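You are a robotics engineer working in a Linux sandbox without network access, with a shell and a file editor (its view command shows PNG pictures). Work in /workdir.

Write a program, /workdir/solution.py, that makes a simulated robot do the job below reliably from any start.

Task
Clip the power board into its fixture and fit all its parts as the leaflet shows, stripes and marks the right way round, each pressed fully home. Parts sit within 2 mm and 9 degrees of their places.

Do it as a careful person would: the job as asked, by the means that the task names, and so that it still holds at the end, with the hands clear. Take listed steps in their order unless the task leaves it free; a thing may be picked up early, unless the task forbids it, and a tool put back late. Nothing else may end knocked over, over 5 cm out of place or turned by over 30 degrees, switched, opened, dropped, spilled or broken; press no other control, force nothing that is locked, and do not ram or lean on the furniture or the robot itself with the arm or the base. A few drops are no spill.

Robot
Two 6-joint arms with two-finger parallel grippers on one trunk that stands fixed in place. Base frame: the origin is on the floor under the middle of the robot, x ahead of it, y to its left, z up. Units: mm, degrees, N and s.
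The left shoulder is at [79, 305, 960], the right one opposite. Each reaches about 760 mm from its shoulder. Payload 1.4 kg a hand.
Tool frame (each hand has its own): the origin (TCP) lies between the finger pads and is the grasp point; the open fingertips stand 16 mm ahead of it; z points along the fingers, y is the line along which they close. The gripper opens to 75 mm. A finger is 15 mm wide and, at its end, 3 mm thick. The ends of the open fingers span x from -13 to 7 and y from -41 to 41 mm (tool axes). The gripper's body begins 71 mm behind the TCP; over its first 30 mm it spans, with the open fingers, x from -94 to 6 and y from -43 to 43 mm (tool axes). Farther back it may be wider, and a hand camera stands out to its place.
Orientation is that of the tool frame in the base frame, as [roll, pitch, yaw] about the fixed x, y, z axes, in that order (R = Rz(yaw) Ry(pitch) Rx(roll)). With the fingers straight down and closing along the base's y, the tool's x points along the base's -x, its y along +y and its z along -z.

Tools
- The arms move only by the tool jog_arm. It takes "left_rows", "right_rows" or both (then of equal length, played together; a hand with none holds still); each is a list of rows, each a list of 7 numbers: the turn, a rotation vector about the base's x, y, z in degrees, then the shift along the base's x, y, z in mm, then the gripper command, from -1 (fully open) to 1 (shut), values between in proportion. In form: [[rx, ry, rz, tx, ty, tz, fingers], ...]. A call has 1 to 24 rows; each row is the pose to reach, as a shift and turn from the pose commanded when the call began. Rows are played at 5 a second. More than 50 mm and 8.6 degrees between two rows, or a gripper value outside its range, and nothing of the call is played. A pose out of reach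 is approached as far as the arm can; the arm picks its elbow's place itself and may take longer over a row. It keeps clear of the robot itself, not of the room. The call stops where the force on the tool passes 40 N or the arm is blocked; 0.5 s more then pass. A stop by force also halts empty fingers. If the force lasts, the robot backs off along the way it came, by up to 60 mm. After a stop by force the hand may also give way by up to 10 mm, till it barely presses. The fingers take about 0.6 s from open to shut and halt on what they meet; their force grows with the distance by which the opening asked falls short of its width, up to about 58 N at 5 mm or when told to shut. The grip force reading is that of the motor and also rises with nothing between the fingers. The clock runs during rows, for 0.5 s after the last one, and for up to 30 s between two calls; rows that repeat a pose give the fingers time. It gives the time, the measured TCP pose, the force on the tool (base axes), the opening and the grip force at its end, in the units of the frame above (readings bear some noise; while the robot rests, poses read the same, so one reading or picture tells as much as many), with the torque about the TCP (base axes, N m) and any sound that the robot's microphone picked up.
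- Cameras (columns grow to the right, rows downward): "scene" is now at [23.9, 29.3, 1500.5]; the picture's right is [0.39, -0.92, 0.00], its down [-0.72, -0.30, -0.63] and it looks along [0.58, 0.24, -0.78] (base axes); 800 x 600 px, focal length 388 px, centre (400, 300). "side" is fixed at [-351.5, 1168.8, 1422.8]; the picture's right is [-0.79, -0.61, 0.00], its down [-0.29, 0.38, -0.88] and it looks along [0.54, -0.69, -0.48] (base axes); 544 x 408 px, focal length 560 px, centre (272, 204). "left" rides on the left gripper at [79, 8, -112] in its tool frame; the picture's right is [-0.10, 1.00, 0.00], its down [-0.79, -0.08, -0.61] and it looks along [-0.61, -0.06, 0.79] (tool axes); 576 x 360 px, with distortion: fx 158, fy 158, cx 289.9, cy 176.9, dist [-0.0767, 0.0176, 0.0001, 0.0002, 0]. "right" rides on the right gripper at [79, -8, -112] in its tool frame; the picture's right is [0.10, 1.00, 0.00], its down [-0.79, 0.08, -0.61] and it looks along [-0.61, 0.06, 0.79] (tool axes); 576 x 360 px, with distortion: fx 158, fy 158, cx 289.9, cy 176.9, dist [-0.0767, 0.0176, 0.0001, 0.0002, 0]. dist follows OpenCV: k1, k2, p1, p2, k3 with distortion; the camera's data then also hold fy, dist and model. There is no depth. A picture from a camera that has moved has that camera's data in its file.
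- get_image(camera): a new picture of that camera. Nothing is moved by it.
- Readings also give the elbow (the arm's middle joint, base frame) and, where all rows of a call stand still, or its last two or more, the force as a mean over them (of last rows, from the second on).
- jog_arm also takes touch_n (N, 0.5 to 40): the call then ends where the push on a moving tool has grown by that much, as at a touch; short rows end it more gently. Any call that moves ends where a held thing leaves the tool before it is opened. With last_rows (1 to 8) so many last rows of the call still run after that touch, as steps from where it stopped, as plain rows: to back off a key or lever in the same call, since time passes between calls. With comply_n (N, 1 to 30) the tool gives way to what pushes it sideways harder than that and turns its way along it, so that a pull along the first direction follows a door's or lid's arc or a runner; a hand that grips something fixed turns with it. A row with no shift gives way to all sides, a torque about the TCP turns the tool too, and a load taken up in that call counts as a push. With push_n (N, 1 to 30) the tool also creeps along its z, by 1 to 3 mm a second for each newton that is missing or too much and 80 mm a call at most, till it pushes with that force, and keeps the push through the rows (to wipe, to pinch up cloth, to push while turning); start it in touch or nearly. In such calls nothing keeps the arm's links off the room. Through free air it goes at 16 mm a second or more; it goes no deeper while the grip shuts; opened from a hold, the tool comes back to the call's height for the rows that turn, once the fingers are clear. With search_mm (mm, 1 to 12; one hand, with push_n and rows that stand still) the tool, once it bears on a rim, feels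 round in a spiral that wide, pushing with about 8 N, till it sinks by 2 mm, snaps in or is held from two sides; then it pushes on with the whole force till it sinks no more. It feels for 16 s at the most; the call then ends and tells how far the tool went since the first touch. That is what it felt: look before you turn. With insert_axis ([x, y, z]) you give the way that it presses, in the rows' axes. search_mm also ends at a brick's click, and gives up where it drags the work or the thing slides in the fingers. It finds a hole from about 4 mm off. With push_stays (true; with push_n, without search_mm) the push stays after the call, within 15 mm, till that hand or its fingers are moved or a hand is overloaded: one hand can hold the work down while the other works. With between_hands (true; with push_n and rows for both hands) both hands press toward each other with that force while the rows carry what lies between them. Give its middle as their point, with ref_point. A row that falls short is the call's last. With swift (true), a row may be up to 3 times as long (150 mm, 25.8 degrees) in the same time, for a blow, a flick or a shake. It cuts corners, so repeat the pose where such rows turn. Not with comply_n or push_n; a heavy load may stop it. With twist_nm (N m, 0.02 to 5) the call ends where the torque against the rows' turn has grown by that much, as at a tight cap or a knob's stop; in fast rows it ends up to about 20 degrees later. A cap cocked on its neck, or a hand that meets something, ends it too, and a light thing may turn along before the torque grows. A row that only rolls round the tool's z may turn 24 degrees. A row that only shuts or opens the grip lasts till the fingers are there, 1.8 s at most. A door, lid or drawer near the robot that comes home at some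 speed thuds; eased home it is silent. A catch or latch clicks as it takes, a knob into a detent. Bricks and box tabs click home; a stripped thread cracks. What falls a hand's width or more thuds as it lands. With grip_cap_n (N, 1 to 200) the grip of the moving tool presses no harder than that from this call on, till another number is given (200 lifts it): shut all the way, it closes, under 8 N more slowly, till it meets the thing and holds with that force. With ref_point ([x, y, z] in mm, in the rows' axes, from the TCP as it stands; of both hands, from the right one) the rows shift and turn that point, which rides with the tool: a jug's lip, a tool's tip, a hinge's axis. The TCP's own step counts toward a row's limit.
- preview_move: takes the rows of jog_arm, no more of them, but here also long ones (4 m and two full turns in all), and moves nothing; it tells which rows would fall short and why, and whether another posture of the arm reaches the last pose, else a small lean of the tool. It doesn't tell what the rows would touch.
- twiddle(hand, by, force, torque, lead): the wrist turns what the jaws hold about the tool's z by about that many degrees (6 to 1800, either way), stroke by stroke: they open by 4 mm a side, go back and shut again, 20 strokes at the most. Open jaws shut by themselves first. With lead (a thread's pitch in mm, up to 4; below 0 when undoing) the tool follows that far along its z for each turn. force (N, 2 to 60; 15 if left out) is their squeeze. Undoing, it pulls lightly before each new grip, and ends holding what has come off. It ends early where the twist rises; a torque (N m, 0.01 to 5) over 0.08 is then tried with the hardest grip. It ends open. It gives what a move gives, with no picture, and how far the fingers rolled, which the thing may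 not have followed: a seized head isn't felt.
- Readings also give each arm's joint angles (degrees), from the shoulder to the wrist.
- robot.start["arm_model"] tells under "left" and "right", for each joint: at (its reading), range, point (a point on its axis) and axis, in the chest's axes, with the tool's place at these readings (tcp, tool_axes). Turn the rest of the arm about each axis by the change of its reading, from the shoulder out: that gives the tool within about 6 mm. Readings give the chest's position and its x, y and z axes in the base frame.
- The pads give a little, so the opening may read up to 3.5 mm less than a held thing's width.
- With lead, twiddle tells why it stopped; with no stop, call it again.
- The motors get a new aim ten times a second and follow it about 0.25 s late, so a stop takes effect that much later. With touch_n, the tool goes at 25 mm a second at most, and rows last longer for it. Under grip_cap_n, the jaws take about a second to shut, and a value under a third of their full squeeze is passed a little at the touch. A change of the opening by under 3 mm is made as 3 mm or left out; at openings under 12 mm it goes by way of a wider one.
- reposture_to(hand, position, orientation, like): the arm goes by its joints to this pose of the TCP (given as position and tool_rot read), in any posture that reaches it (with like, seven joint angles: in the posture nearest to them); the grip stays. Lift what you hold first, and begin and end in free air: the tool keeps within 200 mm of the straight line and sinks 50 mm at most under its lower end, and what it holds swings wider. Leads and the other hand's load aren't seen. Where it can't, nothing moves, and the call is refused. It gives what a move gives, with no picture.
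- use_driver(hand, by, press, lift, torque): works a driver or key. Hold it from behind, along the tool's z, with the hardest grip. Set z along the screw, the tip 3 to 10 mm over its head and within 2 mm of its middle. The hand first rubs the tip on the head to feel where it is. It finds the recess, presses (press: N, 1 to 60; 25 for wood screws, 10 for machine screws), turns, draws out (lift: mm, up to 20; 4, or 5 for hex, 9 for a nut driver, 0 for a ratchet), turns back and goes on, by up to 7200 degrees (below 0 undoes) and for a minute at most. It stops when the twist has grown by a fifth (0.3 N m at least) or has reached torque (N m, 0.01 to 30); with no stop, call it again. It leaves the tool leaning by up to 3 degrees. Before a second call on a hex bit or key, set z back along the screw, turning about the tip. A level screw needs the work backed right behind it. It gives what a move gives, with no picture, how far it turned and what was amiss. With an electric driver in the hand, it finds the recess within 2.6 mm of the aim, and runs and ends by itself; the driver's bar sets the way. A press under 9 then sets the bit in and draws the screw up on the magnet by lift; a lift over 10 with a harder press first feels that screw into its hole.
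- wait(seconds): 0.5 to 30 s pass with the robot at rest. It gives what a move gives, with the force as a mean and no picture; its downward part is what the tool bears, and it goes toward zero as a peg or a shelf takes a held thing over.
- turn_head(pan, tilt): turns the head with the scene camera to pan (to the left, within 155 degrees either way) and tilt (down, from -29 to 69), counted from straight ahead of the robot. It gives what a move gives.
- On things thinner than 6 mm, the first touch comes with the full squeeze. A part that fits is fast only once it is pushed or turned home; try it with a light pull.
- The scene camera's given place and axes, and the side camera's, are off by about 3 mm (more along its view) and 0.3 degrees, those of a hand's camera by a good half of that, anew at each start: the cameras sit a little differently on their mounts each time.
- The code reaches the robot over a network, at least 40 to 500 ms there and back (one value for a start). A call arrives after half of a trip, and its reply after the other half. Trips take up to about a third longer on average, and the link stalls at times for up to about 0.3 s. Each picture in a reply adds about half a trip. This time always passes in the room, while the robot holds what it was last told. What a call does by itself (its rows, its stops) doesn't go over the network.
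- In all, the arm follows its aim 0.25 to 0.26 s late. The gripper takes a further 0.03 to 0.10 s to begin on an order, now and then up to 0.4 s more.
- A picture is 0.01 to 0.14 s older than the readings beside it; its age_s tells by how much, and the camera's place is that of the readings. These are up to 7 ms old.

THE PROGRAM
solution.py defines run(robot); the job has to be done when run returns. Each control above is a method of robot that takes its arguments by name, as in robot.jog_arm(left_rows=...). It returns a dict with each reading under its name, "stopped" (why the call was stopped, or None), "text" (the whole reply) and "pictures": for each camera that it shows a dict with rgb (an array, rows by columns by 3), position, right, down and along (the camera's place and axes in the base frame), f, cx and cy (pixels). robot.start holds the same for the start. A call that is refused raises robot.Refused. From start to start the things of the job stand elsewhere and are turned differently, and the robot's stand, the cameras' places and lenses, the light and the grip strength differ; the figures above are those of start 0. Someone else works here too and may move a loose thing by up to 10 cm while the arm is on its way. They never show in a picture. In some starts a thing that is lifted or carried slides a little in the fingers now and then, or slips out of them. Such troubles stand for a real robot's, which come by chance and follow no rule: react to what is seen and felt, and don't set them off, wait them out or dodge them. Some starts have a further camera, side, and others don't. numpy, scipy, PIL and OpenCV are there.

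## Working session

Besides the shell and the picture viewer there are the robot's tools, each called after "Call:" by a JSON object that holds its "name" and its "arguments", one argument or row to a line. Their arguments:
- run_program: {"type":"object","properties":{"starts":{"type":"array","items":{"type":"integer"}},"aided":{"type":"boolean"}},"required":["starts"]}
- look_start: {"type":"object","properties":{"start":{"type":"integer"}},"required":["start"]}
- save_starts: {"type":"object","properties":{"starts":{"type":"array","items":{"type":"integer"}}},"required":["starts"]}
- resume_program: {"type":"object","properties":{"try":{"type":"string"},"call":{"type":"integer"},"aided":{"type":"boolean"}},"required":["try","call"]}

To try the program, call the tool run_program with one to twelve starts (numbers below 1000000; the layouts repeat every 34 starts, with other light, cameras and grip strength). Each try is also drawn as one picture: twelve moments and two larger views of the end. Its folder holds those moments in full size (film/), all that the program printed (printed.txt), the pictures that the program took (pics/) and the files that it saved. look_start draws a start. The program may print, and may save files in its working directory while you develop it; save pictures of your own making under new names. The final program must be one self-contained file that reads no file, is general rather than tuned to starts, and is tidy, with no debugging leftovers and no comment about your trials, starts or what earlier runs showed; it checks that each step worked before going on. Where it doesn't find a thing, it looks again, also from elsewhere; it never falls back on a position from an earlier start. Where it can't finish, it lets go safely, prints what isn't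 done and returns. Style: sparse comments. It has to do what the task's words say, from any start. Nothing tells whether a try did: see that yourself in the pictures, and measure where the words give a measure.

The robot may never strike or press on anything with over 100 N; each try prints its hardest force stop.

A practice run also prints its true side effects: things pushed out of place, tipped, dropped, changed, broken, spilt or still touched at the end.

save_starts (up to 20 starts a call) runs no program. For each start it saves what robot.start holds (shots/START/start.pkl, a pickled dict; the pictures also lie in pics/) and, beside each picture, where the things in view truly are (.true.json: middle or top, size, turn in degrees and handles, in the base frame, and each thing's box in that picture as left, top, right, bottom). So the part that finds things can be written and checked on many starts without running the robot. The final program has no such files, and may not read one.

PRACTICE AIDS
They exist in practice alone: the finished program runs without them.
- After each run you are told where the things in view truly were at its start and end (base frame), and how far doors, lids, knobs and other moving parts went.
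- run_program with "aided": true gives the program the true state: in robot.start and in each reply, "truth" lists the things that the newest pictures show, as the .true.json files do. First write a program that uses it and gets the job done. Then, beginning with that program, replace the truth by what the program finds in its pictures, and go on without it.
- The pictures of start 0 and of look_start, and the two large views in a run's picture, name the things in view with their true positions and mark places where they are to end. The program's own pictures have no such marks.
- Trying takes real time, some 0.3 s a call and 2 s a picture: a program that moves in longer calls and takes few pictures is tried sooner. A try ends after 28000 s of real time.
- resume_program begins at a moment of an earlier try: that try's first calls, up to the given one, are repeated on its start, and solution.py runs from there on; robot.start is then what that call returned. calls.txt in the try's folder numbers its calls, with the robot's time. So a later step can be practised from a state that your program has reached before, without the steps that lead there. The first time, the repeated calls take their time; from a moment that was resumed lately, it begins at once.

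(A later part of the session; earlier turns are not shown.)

```bash
cd /workdir && wc src/*.py && cat src/i_work.py
```

```text
   197   1073   7114 src/a_geometry.py
   440   3038  20642 src/b_models.py
   438   3055  23152 src/c_vision.py
   331   1639  14659 src/d_robot.py
   125    770   5769 src/e_grasps.py
   332   2230  18409 src/f_cell.py
   326   2152  18990 src/g_find.py
   180   1372  11363 src/h_plan.py
   411   2318  20074 src/i_work.py
   316   1541  14505 src/j_job.py
  3096  19188 154677 total


# ---------------------------------------------------------------- handling

def raised(T, height):
    """A tool pose lifted without taking a finger toward what lies between them."""
    return shifted(T, height * unit(UP - T[2, 1] * T[:3, 1]))


def squared(kind, T):
    """How a part comes to sit in the tool frame when the fingers shut on it, and its width there."""
    across = T[1, :3]
    axis = int(np.argmax(np.abs(across)))
    if kind.axis is None or axis == kind.axis:
        normal = np.sign(across[axis]) * np.eye(3)[axis]
    else:
        normal, axis = unit(across * (np.arange(3) != kind.axis)), 1
    face = next(face for face in (*kind.pinches, *kind.makeshift, kind.ends) if face.across == axis)
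    T = turned(T, rotation(np.cross(T[:3, :3] @ normal, (0, 1, 0))), apply(T, face.centre))
    return shifted(T, (0, -apply(T, face.centre)[1], 0)), round(2 * face.half[axis])


class Hunt:
    """The search for the holes that a held thing goes into: it is dabbed down wherever they are likeliest to be.

    A spot is a shift along x and y and a turn, given as the way that it takes the pins."""

    def __init__(self, bench, part, base, seat, level, doubt):
        self.bench, self.arm, self.part, self.base, self.seat = bench, part.holder, part, base, seat
        self.spin = part.kind.alike[np.argmin(angle(base.T @ seat @ part.kind.alike, part.world))]
        self.lever = max(map(norm, part.model.legs), default=90)
        self.guesses = CHANCE.multivariate_normal(np.zeros(6), doubt, 600)[:, [0, 1, 5]] * (1, 1, self.lever) * CHANCE.choice((1, 1, 2), (600, 1))
        self.level, self.highest, self.landings, self.bias, self.spot = level, level + 2.2, np.zeros((0, 4)), np.zeros(3), None

    def over(self, *heights):
        turn = rz(self.spot[2] / self.lever)
        return [self.base.T @ self.seat @ pose(turn, (*self.spot[:2], self.level + z)) @ self.spin @ inv(self.part.T) for z in heights]

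    def stance(self):
        """The thing's spot and height by the camera alone, as a load bends the arm more than it reads."""
        view, board = View(self.bench, self.arm), self.part is self.bench.board
        off = inv(view.glance(self.base) @ self.seat) @ (view.glance(self.part) if board else self.part.world) @ inv(self.spin)
        return np.r_[off[:2, 3], heading(off) * self.lever, apply(off, BOARD_CORNERS * board)[:, 2].max()]

    def likeliest(self):
        close = np.exp(-cdist(self.guesses, self.landings[:, :3]) ** 2)
        odds = np.where(self.landings[:, 3] < self.level - 1, 0.1 + close, 1 - 0.9 * close).prod(1)
        return self.guesses[np.argmax(np.exp(-cdist(self.guesses, self.guesses) ** 2 / 1.5) @ odds)]

    def dab(self, push, spot=None):
        """Sets the thing down once; gives how far it sank."""
        rise = [] if self.spot is None else self.over(-2, -1, 0, 2, 4)
        self.spot = (self.likeliest() if spot is None else spot) - self.bias
        self.arm.settle(*self.over(6), 2, via=rise + self.over(6))
        self.arm.bear(push, apply(self.base.T @ self.seat, self.part.model.middle), *self.over(4, 2.5, 1, -0.5, -2))
        self.landings = np.r_[self.landings, [self.stance()]]
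        self.bias += (self.landings[-1, :3] - self.spot - self.bias) / (min(len(self.landings), 4) + 0.4)
        self.level = min(np.percentile(self.landings[:, 3], 70, method="higher"), self.highest)
        self.bench.dabbed(self.part, len(self.landings), self.spot, self.landings[-1], self.level)
        return self.level - self.landings[-1, 3]

    def leave(self):
        self.arm.glide(*self.over(-2, 0, 3, 6, 35), step=10)


class Worker(Planner):
    def look(self, arm, *things, least=0.4):
        view = View(self, arm)
        return all([view.observe(thing, least) for thing in things])

    def examine(self, view, part):
        """Finds a part that may have shifted, and which way round it is."""
        scale = 0.4 if part is self.board else 1
        if not part.holder:
            self.belief.blur(part, part.doubt((1.5, 1.5, 0.1), (0.3, 0.3, 3 * scale)))
        for least in (0.5, 0.6):
            if part.rivals:
                view.weigh(part)
            if view.observe(part, least):
                return True
            self.belief.blur(part, part.doubt((3, 0.3, 3), (1, 9 * scale, 1)) if part.holder else part.doubt((6, 6, 0.5), (2, 2, 10 * scale)))
        return False

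    def check(self, part):
        """Looks at a loose part from new sides till it is clear how it lies; tells whether it came to that."""
        arm, misses = self.nearer(part.middle), 0
        self.make_way(arm, part.middle)
        for _ in range(3):
            if not self.face(arm, part):
                break
            view, before = View(self, arm), part.T
            if self.examine(view, part):
                if not part.doubtful and angle(before, part.T) < 12:
                    return True
            elif part is self.board or not self.refind(view, part):
                misses += 1
                if misses > 1:
                    self.forget(part)
        return False

    def refind(self, view, part):
        found = self.classify(view.picture(part), part.middle, [part.name])
        for score, _, name, guesses in found:
            if name == part.name and score > 0.6 * found[0][0]:
                self.recognise(view, part, guesses)
                return True
        return False

    def meet(self, part, options, distance):
        """Brings a held part and the other hand together; gives the option that this came to."""
        giver, taker = part.holder, self.other(part.holder)
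        for A, option in self.meetings(part, options, distance) if len(options) else []:
            goal = giver.joints(A)
            if not self.passable(giver, goal) or self.room(giver, A[None]) < 20:
                self.park(taker)
            now, giver.q = giver.q, goal
            clear = self.passable(taker, taker.joints(back(part.world @ option.T[0], distance)))
            giver.q = now
            if clear:
                self.travel(giver, goal)
                self.travel(taker, back(part.world @ option.T[0], distance), min(option.width[0] + 15, 75) if distance else None)
                return option

    def gauge(self, part):
        """Shows a held part to the other hand's camera, to learn how it sits in the fingers."""
        arm, helper = part.holder, self.other(part.holder)
        self.belief.blur(part, part.doubt((1.5, 0.1, 1.5), (0.3, 4, 0.3)) + spread(0, 5 * (np.arange(3) == part.kind.axis)))
        for k in range(4):
            if not self.meet(part, self.showings(part), 0):
                self.park(helper)
                continue
            views, before = [View(self, helper), View(self, arm)], part.T
            for view in views:
                view.take_bearings()
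            seen = all([self.examine(view, part) for view in views])
            part.gauged = views[1].in_hand(part, part.T).T
            if seen and angle(before, part.T) < 8 and norm(before[:3, 3] - part.T[:3, 3]) < 4 and (k > 1 or not part.doubtful):
                return
        if part.gauged is None:
            part.gauged = View(self, arm).in_hand(part, part.T).T

    def unmoved(self, part, view):
        """Whether a part still sits in the fingers as it was gauged."""
        now, then = view.in_hand(part, part.gauged), view.in_hand(part, part.gauged, 0.04)
        a, b = (view.picture().project(apply(view.arm.tool @ T, part.model.hull)) for T in (now.T, part.gauged))
        moved = self.slid(norm(a - b, axis=1).mean()) > 1.8 + 0.7 * part.slides and now.gain > then.gain + 15
        if moved or max(now.match, then.match) < 0.3 - 0.15 * part.slides:
            part.gauged, part.slides = None, part.slides + 1
        return part.gauged is not None

    def slid(self, x):
        return x

    def seize(self, arm, part):
        arm.grip(0)
        T, width = squared(part.kind, inv(arm.tool) @ part.world)
        if not width - 4.5 - PIN * (abs(T[1, 2]) > 0.9) < arm.gap < width + 3:
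            arm.grip(min(width + 14, 75))
            return False
        giver, opening = part.holder, part.width + 12
        part.put(T, spread((1.2, 0.3, 1.2), (0.7, 3, 0.7), pose(T[:3, :3].T, apply(inv(T), TIP))), arm)
        part.width, part.merit, part.tried = width, 1, []
        arm.clamped, arm.weight = arm.gap, part.kind.weight
        if giver:
            giver.grip(opening)
        return True

    def release(self, part, spare=12, rise=40):
        arm = part.holder
        part.put(part.world, spread(1, 20 / norm(part.model.box.half) + 0.5, pose(None, part.model.middle)))
        arm.grip(part.width + spare)
        arm.glide(raised(arm.tool, 12), raised(arm.tool, rise), step=10)

    def hold_plate(self, part):
        """Where a gripped part stands in the holes of a plate, holds that down with the other hand, and gives that hand."""
        helper = self.other(part.holder)
        for touch in self.footholds(helper, part):
            self.travel(helper, shifted(touch, 25 * UP), 10)
            helper.bear(14, None, *[shifted(touch, z * UP) for z in (15, 8, 4, 2, 0, -2)])
            return helper

    def pick(self, arm, part, grasp):
        G, twist = grasp.T[0], 1 - np.abs(grasp.T[0, :3, 1]).max() if part.kind.axis is None else 0
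        part.tried.append(G)
        self.make_way(arm, part.middle)
        self.travel(arm, raised(part.T @ G, 30), min(grasp.width[0] + 15 + 80 * twist, 75))
        view, before = View(self, arm), part.T
        seen, part.dazzling = self.examine(view, part) or view.in_place(part) or part.dazzling, False
        if not seen or norm(apply(before, part.model.middle) - part.middle) > 12 or angle(before, part.T) > 20:
            part.dazzling = self.check(part) and not seen and part.lies_at(before, 4, 6)
            return False
        arm.settle(raised(part.T @ G, 10), 2, 10)
        self.look(arm, part)
        arm.settle(part.T @ G, 1.2, 5)
        held, level = self.seize(arm, part), arm.tip[2]
        helper = held and self.hold_plate(part)
        arm.glide(raised(arm.tool, 10), shifted(arm.tool, 35 * UP), step=10)
        if not held:
            self.forget(part)
        if part is not self.board:
            part.suspect(part.kind.flips, -50)
            for pull in (14, 20, 26, 32):
                if arm.tip[2] < level + 15:
                    arm.bear(-pull, part.middle)
                    arm.bear(0, part.middle)
        if helper:
            helper.bear(0)
            helper.glide(shifted(helper.tool, 30 * UP), step=10)
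        return True

    def shove(self, part):
        """Pushes a thing that can't be gripped where it lies a little way, with the shut fingers."""
        arm = self.nearer(part.middle)
        for way, touch in self.shoves(arm, part):
            self.make_way(arm, part.middle)
            self.travel(arm, shifted(touch, 30 * UP), 4)
            arm.settle(touch, 2)
            arm.glide(*[shifted(touch, d * way + z * UP) for d, z in ((30, 0), (24, 2), (24, 30))], step=5)
            part.put(shifted(part.T, 22 * way), part.doubt((8, 8, 3), (4, 4, 15)))
            part.unsettle()
            return self.check(part)
        self.forget(part, "can't be got at")

    def forget(self, part, why="is not where it was"):
        if part is self.board:
            self.board = None
        else:
            self.parts.remove(part)
            self.duds.append((part.name, part.middle))
        raise Trouble(f"the {part.name} {why}")

    def put_down(self, part, place):
        arm = part.holder
        self.make_way(arm, place[:3, 3])
        self.travel(arm, shifted(place, 25 * UP) @ inv(part.T))
        arm.glide(*[shifted(place, z * UP) @ inv(part.T) for z in (6, 3, 0, -2, -3.5)], step=8)
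        self.release(part)
        part.put(place, part.doubt((5, 5, 1), (4, 4, 8)))
        part.unsettle()
        self.examine(View(self, arm), part)
        self.check(part)

    def hand_over(self, part, options):
        """Passes a part to the other hand; tells whether there is a way to."""
        giver, taker = part.holder, self.other(part.holder)
        grasp = self.meet(part, options, 55)
        if not grasp:
            return False
        view = View(self, giver)
        view.take_bearings()
        if not self.unmoved(part, view):
            return True
        for distance in (25, 8, 0):
            view = View(self, taker)
            view.take_bearings()
            if not view.observe(part, 0.4) and distance > 20:
                part.gauged = None
                return True
            taker.settle(back(part.world @ grasp.T[0], distance), 1 + distance / 15, 5 + distance / 4)
        free = giver if self.seize(taker, part) else taker
        free.glide(back(free.tool, 15), back(free.tool, 55), step=10)
        if free is taker:
            raise Trouble(f"the {taker.hand} hand got no hold of the {part.name}")
        return True

    def dabbed(self, *a):
        pass

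    def press(self, arm, point, most=35):
        """Bears down harder and harder till something snaps, short of the force at which the robot would back off."""
        start = arm.tool
        for push in [push for push in (8, 17, 23, 27, 31, 35) if arm.push < push <= most]:
            if self.rig.snapped or not arm.bear(push, point, start) or norm(arm.force) > 35:
                break
            self.pressed(arm, push)
        arm.bear(0, point, shifted(start, min((arm.tool - start)[2, 3], 0) * UP))
        self.pressed(arm, 0)

    def pressed(self, *a):
        pass

    def lay_on(self, part, slot):
        """Sets the fuse down on its clips, again and again till it is midway between the holder's ends."""
        hunt = Hunt(self, part, self.board, slot.entry, 0, np.eye(6))
        for k in range(16):
            hunt.dab(1, np.zeros(3))
            if (np.abs(hunt.landings[-1, :2]) < np.array([0.35, 1.2]) + 0.04 * k).all():
                return True
        hunt.leave()
        return False

    def poke(self, arm, touch, point):
        """Presses on a point with the fingertips."""
        arm.opening = 10
        arm.settle(shifted(touch, 9 * UP), 0.8)
        arm.glide(*[shifted(touch, z * UP) for z in (7, 5, 3, 1, -1)])
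        self.press(arm, point)
        arm.glide(shifted(arm.tool, 15 * UP), step=10)
        arm.opening = 44
        arm.glide(shifted(arm.tool, 25 * UP), step=10)

    def snap_in(self, arm, part, slot, R):
        """Presses the fuse through its clips, if it lies right on them."""
        view = View(self, arm)
        view.observe(self.board)
        entry = self.board.T @ slot.entry
        part.put(entry, spread((2, 1, 2), 3))
        seen, off = view.observe(part, 0.4), (inv(entry) @ part.T)[:3, 3]
        self.dabbed(part, 99, off, off, seen)
        if not seen or (np.abs(off) < (1.2, 2.5, 9)).all():
            point = entry[:3, 3] - 3 * UP
            self.poke(arm, pose(R, point - R @ (0.75, 0, 21)), point)

    def tamp(self, arm, part):
        """Presses on a part's top."""
        point = apply(part.T, (*part.model.middle[:2], part.model.box.corners[:, 2].max()))
        for touch in self.touches(arm, point, part)[:1]:
            self.travel(arm, shifted(touch, 20 * UP), 10)
            self.look(arm, self.board)
            self.poke(arm, touch, point)

    def push_home(self, part, slot):
        """Finds the holes and presses the part in. The first dab goes wide, to learn how high it stands on its pins."""
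        arm, kind = part.holder, part.kind
        doubt = part.doubt((0.7, 0.5, 0.7), (0.7, 2, 0.7)) + spread(0, (0, 0, 6 * (kind.axis == 2)))
        hunt = Hunt(self, part, self.board, slot.seat, PIN, doubt)
        for k in range(15):
            sunk = hunt.dab(12 if kind.snaps else 7, None if k else (-3.5 * np.sign(slot.place[0]), 0, 0))
            if sunk > 0.9 and (kind.snaps or sunk < 3.8):
                self.press(arm, part.middle, 35 if kind.snaps else 17)
                sunk = hunt.level - hunt.stance()[3]
            if self.rig.snapped or sunk > 3.3:
                arm.bear(0, part.middle)
                return True
            if k > 1 and hunt.level < 1.3:
                break
        hunt.leave()
        return False

    def insert(self, part, slot):
        """Fits the part that a hand holds; tells whether it got to try."""
        arm, fuse = part.holder, part.name == "fuse"
        seat = slot.entry @ part.kind.alike[self.fitting(arm, part, self.board.T @ slot.entry, part.grasp)[1][0]]
        goal = self.board.T @ seat
        self.make_way(arm, goal[:3, 3])
        high = next(h for h in (14, 24, 34, 44, 54) if h > 50 or self.room(arm, (shifted(goal, h * UP) @ inv(part.T))[None], True)[0] > 8)
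        self.travel(arm, shifted(goal, high * UP) @ inv(part.T))
        view = View(self, arm)
        view.observe(self.board)
        if not self.unmoved(part, view):
            return False
        arm.settle(shifted(self.board.T @ seat, high * UP) @ inv(part.T), 1.5)
        self.rig.snapped = False
        if not (self.lay_on if fuse else self.push_home)(part, slot):
            part.gauged = None
            part.suspect(part.kind.flips, -5)
            raise Trouble(f"the {part.name} doesn't go in")
        R = arm.tool[:3, :3]
        self.release(part, 6)
        part.slot, part.rivals, part.credit = slot, [], 40
        if fuse:
            self.snap_in(arm, part, slot, R)
        part.put(self.board.T @ slot.seat, part.doubt(0.3, 0.5))
        if part.kind.snaps and not self.rig.snapped and not fuse:
            self.tamp(arm, part)
        part.proof = FELT if self.rig.snapped or not part.kind.snaps else UNPROVEN
        self.audit(arm, part)
        return True

    def sits(self, part, view):
        """Whether a picture shows a part down in its seat, level and the right way round; the more is known of it, the less is asked."""
        seat, picture, middle = self.board.T @ part.slot.seat, view.picture(part), part.model.middle
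        found = fit(picture, part.model, seat, part.doubt((0.7, 0.7, 3), (3, 3, 1)))
        self.note(view, part, found)
        off, eye, axis = inv(seat) @ found.T, apply(inv(seat), view.arm.eye), 0 if part.kind.axis == 0 else 2
        self.turned_round(off)
        way = apply(off, middle) - middle
        shift = norm(np.cross(way, unit(eye - middle))) if part.proof >= FELT else abs(way[2])
        most, tilt = (3, 15) if part.proof >= SEEN else (2.2, 7)
        if not (convincing(found, 0.4) or found.match > 0.7) or shift > most or off[axis, axis] < math.cos(rad(tilt)):
            return False
        right, wrong = (fit(picture, part.model, seat @ pose(rz(a)), spread(0.7, 1), (0.7, 0, 0)).gain for a in (0, math.pi))
        part.credit += (right - wrong) * part.kind.marked
        part.eyes.append(eye)
        part.proof = max(part.proof, SEEN)
        return part.credit > 0

    def watched(self):
        return [part for part in self.parts if part.slot and part.proof < SETTLED]

    def audit(self, arm, *parts):
        """Makes sure that some parts sit right, and the other fitted ones in sight; what doesn't counts as loose again."""
        view = View(self, arm)
        if view.observe(self.board):
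            parts += tuple(part for part in self.watched() if part not in parts and view.shows(part))
        amiss = [part for part in parts if not self.sits(part, view)]
        for part in list(amiss):
            for looker in (arm, arm, self.other(arm), self.other(arm)):
                if part in amiss and self.face(looker, part):
                    view = View(self, looker)
                    view.observe(self.board)
                    amiss = [other for other in amiss if not ((other is part or view.shows(other)) and self.sits(other, view))]
        for part in amiss:
            part.slot = None
            part.put(part.T, part.doubt(3, 6))
            part.suspect(part.kind.flips, -10)
        if amiss:
            raise Trouble(f"the {amiss[0].name} doesn't sit right")

    def turned_round(self, *a):
        pass
```

```bash
cd /workdir && cat src/j_job.py && cat exp.py && cat build.py
```

```text
# ---------------------------------------------------------------- the job

PATIENCE = 7000


class Job(Worker):
    mishap, filled, obstructed = None, (), False

    def resting_places(self, part, rests):
        """Poses in which a part can be left for the time being, and what each costs."""
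        spots = apply(self.fixture.T, [(x, y, 0) for x in range(-340, 341, 20) for y in range(-185, 150, 20)]) * (1, 1, 0) + TABLE * UP
        if part is self.board:
            return self.board_places(spots)
        room = clearance(pose(None, spots), np.array([(0, 0, 4, 0.0)]), self.obstacles(part), 70.0)
        cost = np.where((room > 30) & self.bare(spots), 25 / np.maximum(room, 1) + norm((spots - (390, 0, 0))[:, :2], axis=1) / 250, np.inf)
        spots, cost = (a[draw(cost, min(25, np.isfinite(cost).sum()))] for a in (spots, cost))
        turns = pose(rz(rad(np.arange(0, 360, 20)))) @ np.array(rests)[:, None]
        places = pose(None, spots)[:, None] @ turns.reshape(-1, 4, 4)
        return places.reshape(-1, 4, 4), np.repeat(cost, places.shape[1])

    def board_places(self, spots):
        """The same for the board: across the fixture, on the table, or on what lies flat there."""
        across = self.fixture.T @ pose(rz(rad([s * a for s in (-1, 1) for a in range(60, 121, 15)])), (0, 0, 5.8))
        flat = pose(rz(CHANCE.uniform(0, 2 * math.pi, 4000)), CHANCE.choice(spots, 4000) + 1.6 * UP)
        flat = flat[np.all([Map.at(self.top, apply(flat, corner)) for corner in BOARD_CORNERS], 0)]
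        things = [thing for thing in self.obstacles(self.board) if all(thing is not prop for prop in self.props)]
        low, high = (clearance(shifted(flat, z * UP), rim(BOARD.model, np.eye(4)), things, 8.0) > 6 for z in (0, 15))
        sets = across[:0] if self.obstructed else across, flat[low & high], shifted(flat[~low & high], 9 * UP)
        return np.concatenate(sets), np.repeat((0, 1, 2), [len(places) for places in sets])

    def set_aside(self, part, goal):
        """Moves a part to where it can be taken up well for its goal."""
        if not part.holder:
            arm, G = min(((arm, self.rough_picks(arm, part)) for arm in self.arms.values()), key=lambda o: o[1].cost.min(initial=np.inf))
            if not len(G):
                return self.shove(part)
            if not self.pick(arm, part, G[:1]):
                return
            self.examine(View(self, arm), part)
        arm, kind = part.holder, part.kind
        hanging = [aim(0, lean)[2] @ part.T[:3, :3] for lean in (0, 25)]
        for rests in ([rest @ S for rest in kind.steady for S in kind.alike[:24:2]], [part.model.resting(-up) for up in hanging]):
            places, cost = self.resting_places(part, rests)
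            for drop in (0, 4, 10):
                ways = Grasps(shifted(places, drop * UP) @ inv(part.T), np.full(len(places), part.width), cost)
                if len(ways := ways.plus(self.reach(arm, part, ways, np.eye(4)[None], 12, 3 * (not drop))[0]).sample(200)):
                    return self.put_down(part, self.best_place(part, goal, shifted(ways.T @ part.T, -drop * UP), ways.cost / 2)[1])
        raise Trouble(f"there is nowhere to put the {part.name} down")

    def fetch(self, part, goal):
        """Takes a part up by a grasp that leads on to its goal; moves it first where that pays."""
        for limit in (2.2, 3.5, 6, 12):
            cost, arm, grasp = self.first_grasp(part, goal)
            self.planned(part, cost, arm, grasp)
            rest = max(part.kind.steady, key=lambda T: T[2, :3] @ part.T[2, :3])
            if cost > limit and self.best_place(part, goal, self.resting_places(part, [rest])[0])[0] + 1 < cost or cost > limit + 3:
                self.set_aside(part, goal)
            elif self.pick(arm, part, grasp):
                return
        raise Trouble(f"there is no good grasp on the {part.name}")

    def planned(self, *a):
        pass

    def get_bearings(self):
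        places = self.survey()
        for arm in self.arms.values():
            if not arm.calibrated:
                self.park(self.other(arm))
                self.calibrate(arm)
        self.inspect(places)

    def clear_fixture(self):
        for _ in range(12):
            if not self.board:
                self.inspect(self.survey())
            if not self.blocking():
                self.inspect([place for place in self.overlook(self.fixture, 9 if self.mishap else 13) if self.in_fixture(place)])
            if not self.blocking():
                return
            part = min(self.blocking(), key=self.hardness)
            if not part.holder:
                self.check(part)
            if part in self.blocking():
                self.set_aside(part, self.fixture.T @ SEAT @ next(s for s in SLOTS if s.kind == part.name).entry)
        raise Trouble("the fixture doesn't get empty")

    def blocking(self):
        return [part for part in self.parts if part.holder or self.in_fixture(part.middle)]

    def hardness(self, part):
        return 0 if part.holder else min(self.picks(arm, part).cost.min(initial=99) for arm in self.arms.values())

    def lay_board(self):
        if not self.board or self.mishap and not self.board.holder and not self.in_fixture(self.board.middle):
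            self.clear_fixture()
        board, fixture = self.board, self.fixture
        if not board.holder:
            self.check(board)
            self.fetch(board, fixture.T @ SEAT)
        arm = board.holder
        self.examine(View(self, arm), board)
        if self.obstructed or not np.isfinite(self.fitting(arm, board, fixture.T @ SEAT, board.grasp)[0][0]):
            try:
                self.set_aside(board, fixture.T @ SEAT)
            finally:
                self.obstructed = False
            raise Trouble("the board has to be gripped anew")
        self.make_way(arm, fixture.T[:3, 3])
        self.travel(arm, shifted(fixture.T, 28 * UP) @ inv(board.T))

        def look():
            view = View(self, arm)
            view.observe(fixture)
            self.belief.blur(board, board.doubt(1, 1))
            self.examine(view, board)

        look()
        arm.settle(shifted(fixture.T, 22 * UP) @ inv(board.T), 1.5)
        look()
        hunt, self.obstructed = Hunt(self, board, fixture, SEAT, 3, spread(0.7, 0.3)), True
        for _ in range(14):
            hunt.level = 3
            hunt.dab(4)
            if hunt.landings[-1, 3] < 1.8:
                break
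        else:
            hunt.leave()
            raise Trouble("the board doesn't go into its fixture")
        arm.bear(0, board.middle)
        self.release(board)
        look()
        off = inv(fixture.T @ SEAT) @ board.T
        if norm(off[:2, 3]) > 2 or apply(off, BOARD_CORNERS)[:, 2].max() > 1.8:
            raise Trouble("the board doesn't lie flat in its fixture")
        self.mounted = True

    def stroke(self, pivot):
        """The hand and the poses with which a clip is turned on from where it stands."""
        turns, best = np.r_[np.arange(min(self.clips[pivot], 80), 88, 6), 93], (np.inf, None, None)
        W = self.fixture.T @ np.array([wing(pivot, turn) for turn in turns])
        for arm, lean, flip in itertools.product(self.arms.values(), range(0, 51, 5), (1, -1)):
            z = aim(deg(math.atan2(W[0, 1, 3] - 300 * SIDE[arm.hand], W[0, 0, 3] - 60)), lean)[:, 2]
            y = flip * unit(np.cross(z, W[:, :3, 0]))
            x = np.cross(y, z)
            T = pose(np.stack([x, y, 0 * x + z], -1), apply(W, (3, 0, 8.5)) - 16 * z - 0.75 * x)
            n = int(np.argmin(np.r_[np.minimum(slack(arm.hand, arm.joints(T)), slack(arm.hand, arm.joints(shifted(T, 25 * UP)))) > 3, False]))
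            cost = lean / 12 + 2.5 * (n < len(T)) * (1 - n / 2 / len(T))
            if n >= min(len(T), 4) and cost < best[0]:
                best = cost, arm, T[:n]
        if best[1] is None:
            raise Trouble("a clip is out of reach")
        return best[1:]

    def read_clip(self, arm, pivot):
        view = View(self, arm)
        view.observe(self.board)
        picture = view.picture()
        found = max((fit(picture, CLIP, self.fixture.T @ wing(pivot, turn), spread(1, (0.3, 0.3, 6)), (0.8, 0, 0)) for turn in range(0, 91, 15)),
                    key=lambda e: e.gain)
        self.note(view, self.board, found)
        self.clips[pivot] = 45 + np.sign(pivot[0] * pivot[1]) * deg(heading(inv(self.fixture.T @ wing(pivot, 45)) @ found.T))

    def shut_clip(self, pivot):
        for _ in range(4):
            arm, poses = self.stroke(pivot)
            self.make_way(arm, poses[0, :3, 3])
            self.travel(arm, shifted(poses[0], 20 * UP), 17)
            self.look(arm, self.board)
            arm.settle(poses[0], 1.2, 6)
            arm.grip(0)
            arm.glide(*poses[1:], poses[-1], step=24)
            arm.grip(17)
            arm.glide(shifted(arm.tool, 25 * UP), step=10)
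            self.read_clip(arm, pivot)
            if self.clips[pivot] > 85:
                return
        raise Trouble("a clip doesn't shut")

    def fit_part(self, slot):
        part = next((part for part in self.parts if part.holder and part.name == slot.kind), None)
        if part is None:
            self.let_go()
            part = self.find(slot.kind)
            if self.check(part) and part.lies_at(self.board.T @ slot.seat, 2.5, 10):
                return self.reinstate(part, slot)
            self.fetch(part, self.board.T @ slot.entry)
        for _ in range(6):
            if part.gauged is None:
                self.gauge(part)
            goal = self.board.T @ slot.entry
            direct = self.fitting(part.holder, part, goal, part.grasp)[0][0]
            options = self.takings(part, goal) if direct > 2.5 else part.grasp[:0]
            self.planned(part, direct, options.cost.min(initial=np.inf), None)
            if self.hand_over(part, options[options.cost < min(direct, 7)]):
                continue
            if not np.isfinite(direct):
                break
            if self.insert(part, slot):
                return
        self.set_aside(part, goal)
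        raise Trouble(f"the {part.name} has to be gripped anew")

    def reinstate(self, part, slot):
        """Counts a part as fitted that a closer look shows in its seat after all."""
        part.put(self.board.T @ slot.seat, part.doubt(0.3, 0.5))
        part.slot, part.rivals, proof, part.proof = slot, [], part.proof, SETTLED
        if proof < SEEN:
            self.tamp(self.nearer(part.middle), part)

    def vacant(self, slots):
        return [slot for slot in slots if all(part.slot is not slot for part in self.parts)]

    def fill(self, slots):
        """Fits what is missing from some slots, in their order."""
        while vacant := self.vacant(slots):
            self.fit_part(vacant[0])

    def go_on_to(self, slot):
        """Fits a slot's part, and first those that have come loose again."""
        self.fill((*self.filled, slot))
        self.filled += (slot,)

    def look_over(self):
        """Checks every part once more, from both hands."""
        self.fill(SLOTS)
        for part in self.parts:
            part.eyes = []
        for arm in self.arms.values():
            self.make_way(arm, self.board.middle)
            self.face(arm, self.board)
            self.audit(arm)
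        self.audit(arm, *[part for part in self.watched() if not part.eyes])

    def find(self, name):
        if name not in [part.name for part in self.spare()]:
            self.take_stock()
        for part in sorted(self.spare(), key=lambda part: (-min(part.merit, TRUSTED), norm(part.middle - self.fixture.middle))):
            if part.name == name:
                return part
        raise Trouble(f"no {name} is to be seen")

    def recover(self):
        """Takes the hands up into free air, and forgets what they have lost."""
        for arm in self.arms.values():
            load = self.held(arm)
            if load and arm.gap < arm.clamped - 4:
                load.put(load.world, spread(30, 20))
                if load is self.board:
                    self.board = None
                else:
                    self.parts.remove(load)
                arm.grip(30)
            if self.room(arm, arm.tool[None])[0] < 15:
                arm.glide(raised(arm.tool, 40), step=10)

    def let_go(self):
        """Puts down whatever a hand holds."""
        for load in filter(None, map(self.held, self.arms.values())):
            self.set_aside(load, self.goal(load))

    def goal(self, part):
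        slots = [slot.entry for slot in self.vacant(SLOTS) if slot.kind == part.name]
        return self.fixture.T @ SEAT @ (slots + [np.eye(4)])[0]

    def attempt(self, step, tries=10):
        """Does a step, and again after a mishap; gives what kept it from being done, if anything."""
        for k in range(tries):
            try:
                if self.mishap:
                    self.recover()
                if k % 3 == 2:
                    self.let_go()
                step()
                self.mishap = None
                break
            except (Trouble, self.rig.robot.Refused) as trouble:
                self.mishap = trouble
                self.troubled(trouble)
            if self.rig.reply["t"] > PATIENCE:
                break
        return self.mishap

    def stand_clear(self):
        self.let_go()
        for arm in sorted(self.arms.values(), key=lambda arm: -arm.tip[2]):
            self.park(arm)

    def troubled(self, trouble):
        pass

    def steps(self):
        yield "find the things", self.get_bearings
        yield "empty the fixture", self.clear_fixture
        yield "lay the board in", self.lay_board
        for pivot in PIVOTS:
            yield "shut a clip", partial(self.shut_clip, pivot)
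        yield "look round", self.take_stock
        for slot in SLOTS:
            yield f"fit the {slot.kind}", partial(self.go_on_to, slot)
        yield "see that all parts sit right", self.look_over
        yield "take the hands clear", self.stand_clear


def run(robot):
    job = Job(robot)
    steps = list(job.steps())
    for k, (name, step) in enumerate(steps):
        if mishap := job.attempt(step):
            print(f"Not done: {name} ({mishap}).")
            if not job.mounted or min(job.clips.values()) < 60 and name != "shut a clip":
                print("Not begun:", ", ".join(later for later, _ in steps[k + 1:-1]))
                job.attempt(job.stand_clear)
                return
import sys; sys.path.insert(0,'/workdir')
from lib import *
import resource,pickle,time,os,json,traceback
from dev import fixture_from,things
np.set_printoptions(precision=1,suppress=True,linewidth=200)
NAME={'signal header':'header','cartridge fuse':'fuse','ring choke':'choke','board relay':'relay','finned regulator':'regulator'}
def tw(T): return untwist(T)*[1,1,1,57.3,57.3,57.3]
def show(c,size=200,gam=.7):
    ims=[c.seen,np.where(c.free[...,None],c.drawn,0)]
    k=size/max(c.seen.shape[:2]); ims=[(255*(i.clip(0,255)/255)**gam).astype(np.uint8) for i in ims]
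    return np.hstack([cv2.resize(i[::-1,::-1,::-1],None,fx=k,fy=k,interpolation=cv2.INTER_CUBIC) for i in ims])
CAP=[4200];WALL=[6000];T0=time.time()
def learned(a,short):
    ways,points=axes(a.hand,links(a.hand,a.q))
    with open('learn.txt','a') as f: print(json.dumps([a.rig.reply['t'],a.hand,a.weight,a.clamped,*[np.round(deg(x),3).tolist() for x in (short,a.droop,a.friction,np.sign(a.lead)/57.2958,np.cross(ways,a.reading[:3,3]-points)[:,2]/1000/STIFFNESS)]]),file=f)
Arm.learned=learned
class Counted:
    "counts the calls, and keeps what stopped them"
    def __init__(s,r,n=0): s.true=[];s.r=r;s.n=n;s.start=r.start;s.Refused=r.Refused;s.log=print
    def __getattr__(s,k):
        def f(**kw):
            s.n+=1;r=getattr(s.r,k)(**kw)
            if r.get('t',0)>CAP[0] or time.time()-T0>WALL[0]: raise SystemExit
            extra=[l[:150] for l in r['text'].split('\n') if l.startswith('stopped') or 'other arm' in l or 'out of reach' in l or 'sound' in l or 'heard' in l]
            if extra: s.log('  !!' if k!='preview_move' else '  ??',extra)
            if k=='get_image' and 'truth' in r: s.true=things(r['truth'])
            return r
        return f
def kindof(n): return Kind(OPEN_FIXTURE) if n=='fixture' else BOARD if n=='board' else KINDS[n]
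class Dev(Job):
    n=0;cheat=True
    def log(s,*a):
        with open('log.txt','a') as f: print(f"{s.rig.reply['t']:.0f}",*[round(float(x),2) if isinstance(x,(float,np.floating)) else x for x in a],file=f)
    def keep(s,view,thing,**kw):
        s.n+=1;p=view.picture(thing)
        if not hasattr(view,'file'): view.file=f'shot{s.n:03d}.png';cv2.imwrite(view.file,p.rgb[...,::-1])
        lab=lambda t:(t.name,t.world)
        pickle.dump(dict(name=thing and thing.name,hand=view.arm.hand,file=view.file,f=p.lens.f,centre=p.lens.centre,dist=p.lens.dist,soft=p.lens.softness,camera=p.camera,T=thing and thing.world,
            tools=[(a.hand,a.gap,a.tool) for a in s.arms.values()],held=getattr(thing,'holder',None) and thing.holder.hand,others=[lab(t) for t in s.parts if t is not thing],**kw),open(f'fit{s.n:03d}.pkl','wb'))
    def offtruth(s,thing,view=None):
        if not hasattr(s,'piv'): s.piv={t['name']:t for n in (startno()%34,) for c in ('scene','side','left','right') if os.path.exists(f:=f'/workdir/shots/{n}/pics/000_{c}.true.json') for t in json.load(open(f))['things'] if 'pivot' in t} if startno()<34 else {}
        true=getattr(view,'true',s.rig.robot.true);s.piv.update({t['name']:t for t in true if 'pivot' in t})
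        mine=[t for t in true if NAME.get(t['name'],t['name'])==thing.name]
        if len({n.split()[1] for n in s.piv})<2 or not mine: return ''
        T=shifted(fixture_from(s.piv.values())[0],-.9*UP)@inv(s.fixture.T)@thing.world;c=apply(T,thing.model.box.centre);t=min(mine,key=lambda t:norm(c-t['centre']))
        d=c-t['centre'];return f"|T {d[0]:.0f} {d[1]:.0f} {d[2]:.0f} y{(deg(heading(T))-t['yaw']+180)%360-180:.0f} t{deg(math.acos(T[2,2].clip(-1,1)))-t['tilt']:.0f}"
    def note(s,view,thing,found):
        s.keep(view,thing,match=found.match,off=s.offtruth(thing,view))
        s.log('  see',s.n,view.arm.hand[0],thing.name[:9],round(found.match,2),int(found.gain),round(found.presence,2),*([tw(inv(view.before)@thing.world).round().astype(int)] if thing.name not in('board','fixture') and getattr(view,'whose',0) is thing else []),s.offtruth(thing,view))
        if found.last: cv2.imwrite(f'fit{s.n:03d}.jpg',show(found.last))
    def weighed(s,part,ways,fits):
        o=sorted(range(len(fits)),key=lambda k:-ways[k][1]-fits[k].gain)
        s.log('  weigh',len(ways),[(k,int(ways[k][1]),int(fits[k].gain)) for k in o[:4]])
    def identified(s,place,found):
        s.keep(View.last,None,place=place,true=View.last.true,k=0);s.log('ident',s.n,place[:2],*[f"{n[:8]} {sc:.0f} M{m:.2f} m{f[0][1].match:.2f} p{f[0][1].presence:.2f} |" for sc,m,n,f in found])
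        for sc,m,n,f in sorted(found,key=lambda e:e[0]):
            if f[0][1].last: cv2.imwrite(f'fit{s.n:03d}.jpg',show(f[0][1].last))
    def furnished(s,f): s.log(' furn',[(int(e.gain),round(float(e.match),2)) for e in f])
    def charted(s,view,odd):
        s.n+=1;p=view.source;cv2.imwrite(f'scene{s.n:03d}.png',p.rgb[...,::-1]);pickle.dump((dict(f=p.lens.f,cx=p.lens.centre[0]+.5,cy=p.lens.centre[1]+.5),p.camera,{h:a.q for h,a in s.arms.items()}),open(f'scene{s.n:03d}.pkl','wb'))
        cv2.imwrite(f'odd{s.n:03d}.jpg',np.vstack([view.picture.rgb[...,::-1].astype(np.uint8),cv2.cvtColor(np.clip(odd*8,0,255).astype(np.uint8),cv2.COLOR_GRAY2BGR)]))
    def dabbed(s,part,k,spot,landed,turn): s.log('  dab',k,spot,landed,turn)
    def pressed(s,arm,push): s.log('  press',push,arm.force,*[tw(inv(s.board.T)@p.world)[:3] for p in s.parts if p.holder])
    def planned(s,part,a,b,G): s.log('plan',part.name,a,getattr(b,'hand',b),G and (G.width[0],tw(G.T[0])))
    def troubled(s,t): s.log('TROUBLE',t,'@'+'.'.join(f.name for f in traceback.extract_tb(t.__traceback__)[-4:-1]),*[deg(a.q).round().astype(int) for a in s.arms.values() if 'hand' in str(t) or 'arm' in str(t)])
    def truth(s,cam='scene'): return things(s.rig.robot.get_image(camera=cam)['truth'])
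    def mark(s,what):
        s.log('==',what,'call',s.rig.robot.n,'cpu',int(time.process_time()),'MB',resource.getrusage(0).ru_maxrss//1024);dump(s,f'state{s.rig.robot.n}.pkl')
    def seize(s,arm,part):
        w=part.world;r=super().seize(arm,part);s.log('  seize',arm.hand,r,arm.gap,part.width,tw(inv(w)@part.world));return r
    def gauge(s,p): w=p.T;super().gauge(p);s.log('  gauged',tw(inv(p.T)),'moved',tw(inv(w)@p.T))
    def turned_round(s,off): s.way=tw(off)
    def sits(s,part,view):
        r=super().sits(part,view);s.log('  sits',r,SLOTS.index(part.slot),s.way,int(part.credit));return r
    def slid(s,x): s.log('  shift',x);return x
    def belongs(s,*a): r=super().belongs(*a);r and s.log('  belongs');return r
    def read_clip(s,arm,p): super().read_clip(arm,p);s.log('  clip',p,arm.hand,s.clips[p])
_obs=View.observe
def observe(s,thing,least=.5): s.before=thing.world;s.whose=thing;return _obs(s,thing,least)
View.observe=observe
def allthings(b): return [t for t in b.belief.spans if isinstance(t,Thing)]
def dump(b,name):
    r,lenses,rep,fu=b.rig.robot,b.rig.lenses,b.rig.reply,(b.furniture,b.leaflet)
    for t in allthings(b): t.kind=t.model=None
    b.rig.robot=b.rig.reply=None;b.furniture,b.leaflet=[[(m.solids,T) for m,T in x] for x in fu];b.calls=r.n
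    b.rig.lenses={k:(dict(f=l.f,cx=l.centre[0]+.5,cy=l.centre[1]+.5,dist=l.dist),l.height,l.width,l.softness) for k,l in lenses.items()}
    c=b.__class__;b.__class__=Dev;pickle.dump(b,open(name,'wb'));b.__class__=c;b.rig.robot,b.rig.lenses,b.rig.reply,(b.furniture,b.leaflet)=r,lenses,rep,fu;rekind(b)
def rekind(b):
    for t in allthings(b):
        t.kind=kindof(t.name);t.model=t.kind.model
        if t.slot: t.slot=SLOTS[SLOTS.index(t.slot)]
def load(robot,name,cls=None):
    b=pickle.load(open('/workdir/runs/'+name+'.pkl','rb'));b.__class__=cls or b.__class__;b.rig.robot=Counted(robot,b.calls);b.rig.robot.log=b.log;b.rig.reply=robot.start;b.n=0
    if not hasattr(b,'leaflet'): b.leaflet,b.props,b.duds=b.hiders[:1],[],[];[setattr(t,'slides',0) for t in allthings(b)]
    for k,(d,h,w,soft) in b.rig.lenses.items(): b.rig.lenses[k]=Lens(dict(d,rgb=np.zeros((h,w,3))));b.rig.lenses[k].softness=soft
    b.furniture,b.leaflet=[[(Model(s),T) for s,T in x] for x in (b.furniture,b.leaflet)];rekind(b);return b
def txt(b): return [l for l in b.rig.reply['text'].split('\n') if (l.split(':')[0] not in b.rig.reply or l.startswith('stopped')) and 'joints allow' not in l and 'stops so far' not in l]+[b.rig.reply['stopped']]
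_init=View.__init__
def init(s,*a): _init(s,*a);View.last=s;s.true=s.bench.rig.robot.true
View.__init__=init
def begin(robot,cls=Dev):
    r=Counted(robot);b=cls(r);r.log=b.log;return b
def startno(): return int(os.getcwd().split('start')[-1].split('_')[0])

def go(robot,state=None,upto=99,cls=Dev,skip=()):
    b=load(robot,state,cls) if state else begin(robot,cls)
    first=getattr(b,'stage',0);bad=0
    for k,(name,step) in zip(range(upto),b.steps()):
        if k>=first and k not in skip:
            b.stage=k;b.mishap=b.mishap and Trouble('x');b.mark(f'{k} {name}')
            try:
                if m:=b.attempt(step): raise m
            except SystemExit: b.log('FAILED cap');return b
            except Exception as e:
                b.log('FAILED',e if isinstance(e,Trouble) else traceback.format_exc()[-900:]);print('failed',name);bad+=1
                b.mishap=Trouble('x')
                if k<3 or bad>2: return b
    b.stage=k+1;b.mark('end')
    return b
import glob,sys
s=''.join(open(f).read() for f in sorted(glob.glob('/workdir/src/*.py')))
open('/workdir/lib.py','w').write(s)
if len(sys.argv)>1: open('/workdir/solution.py','w').write(s)
```

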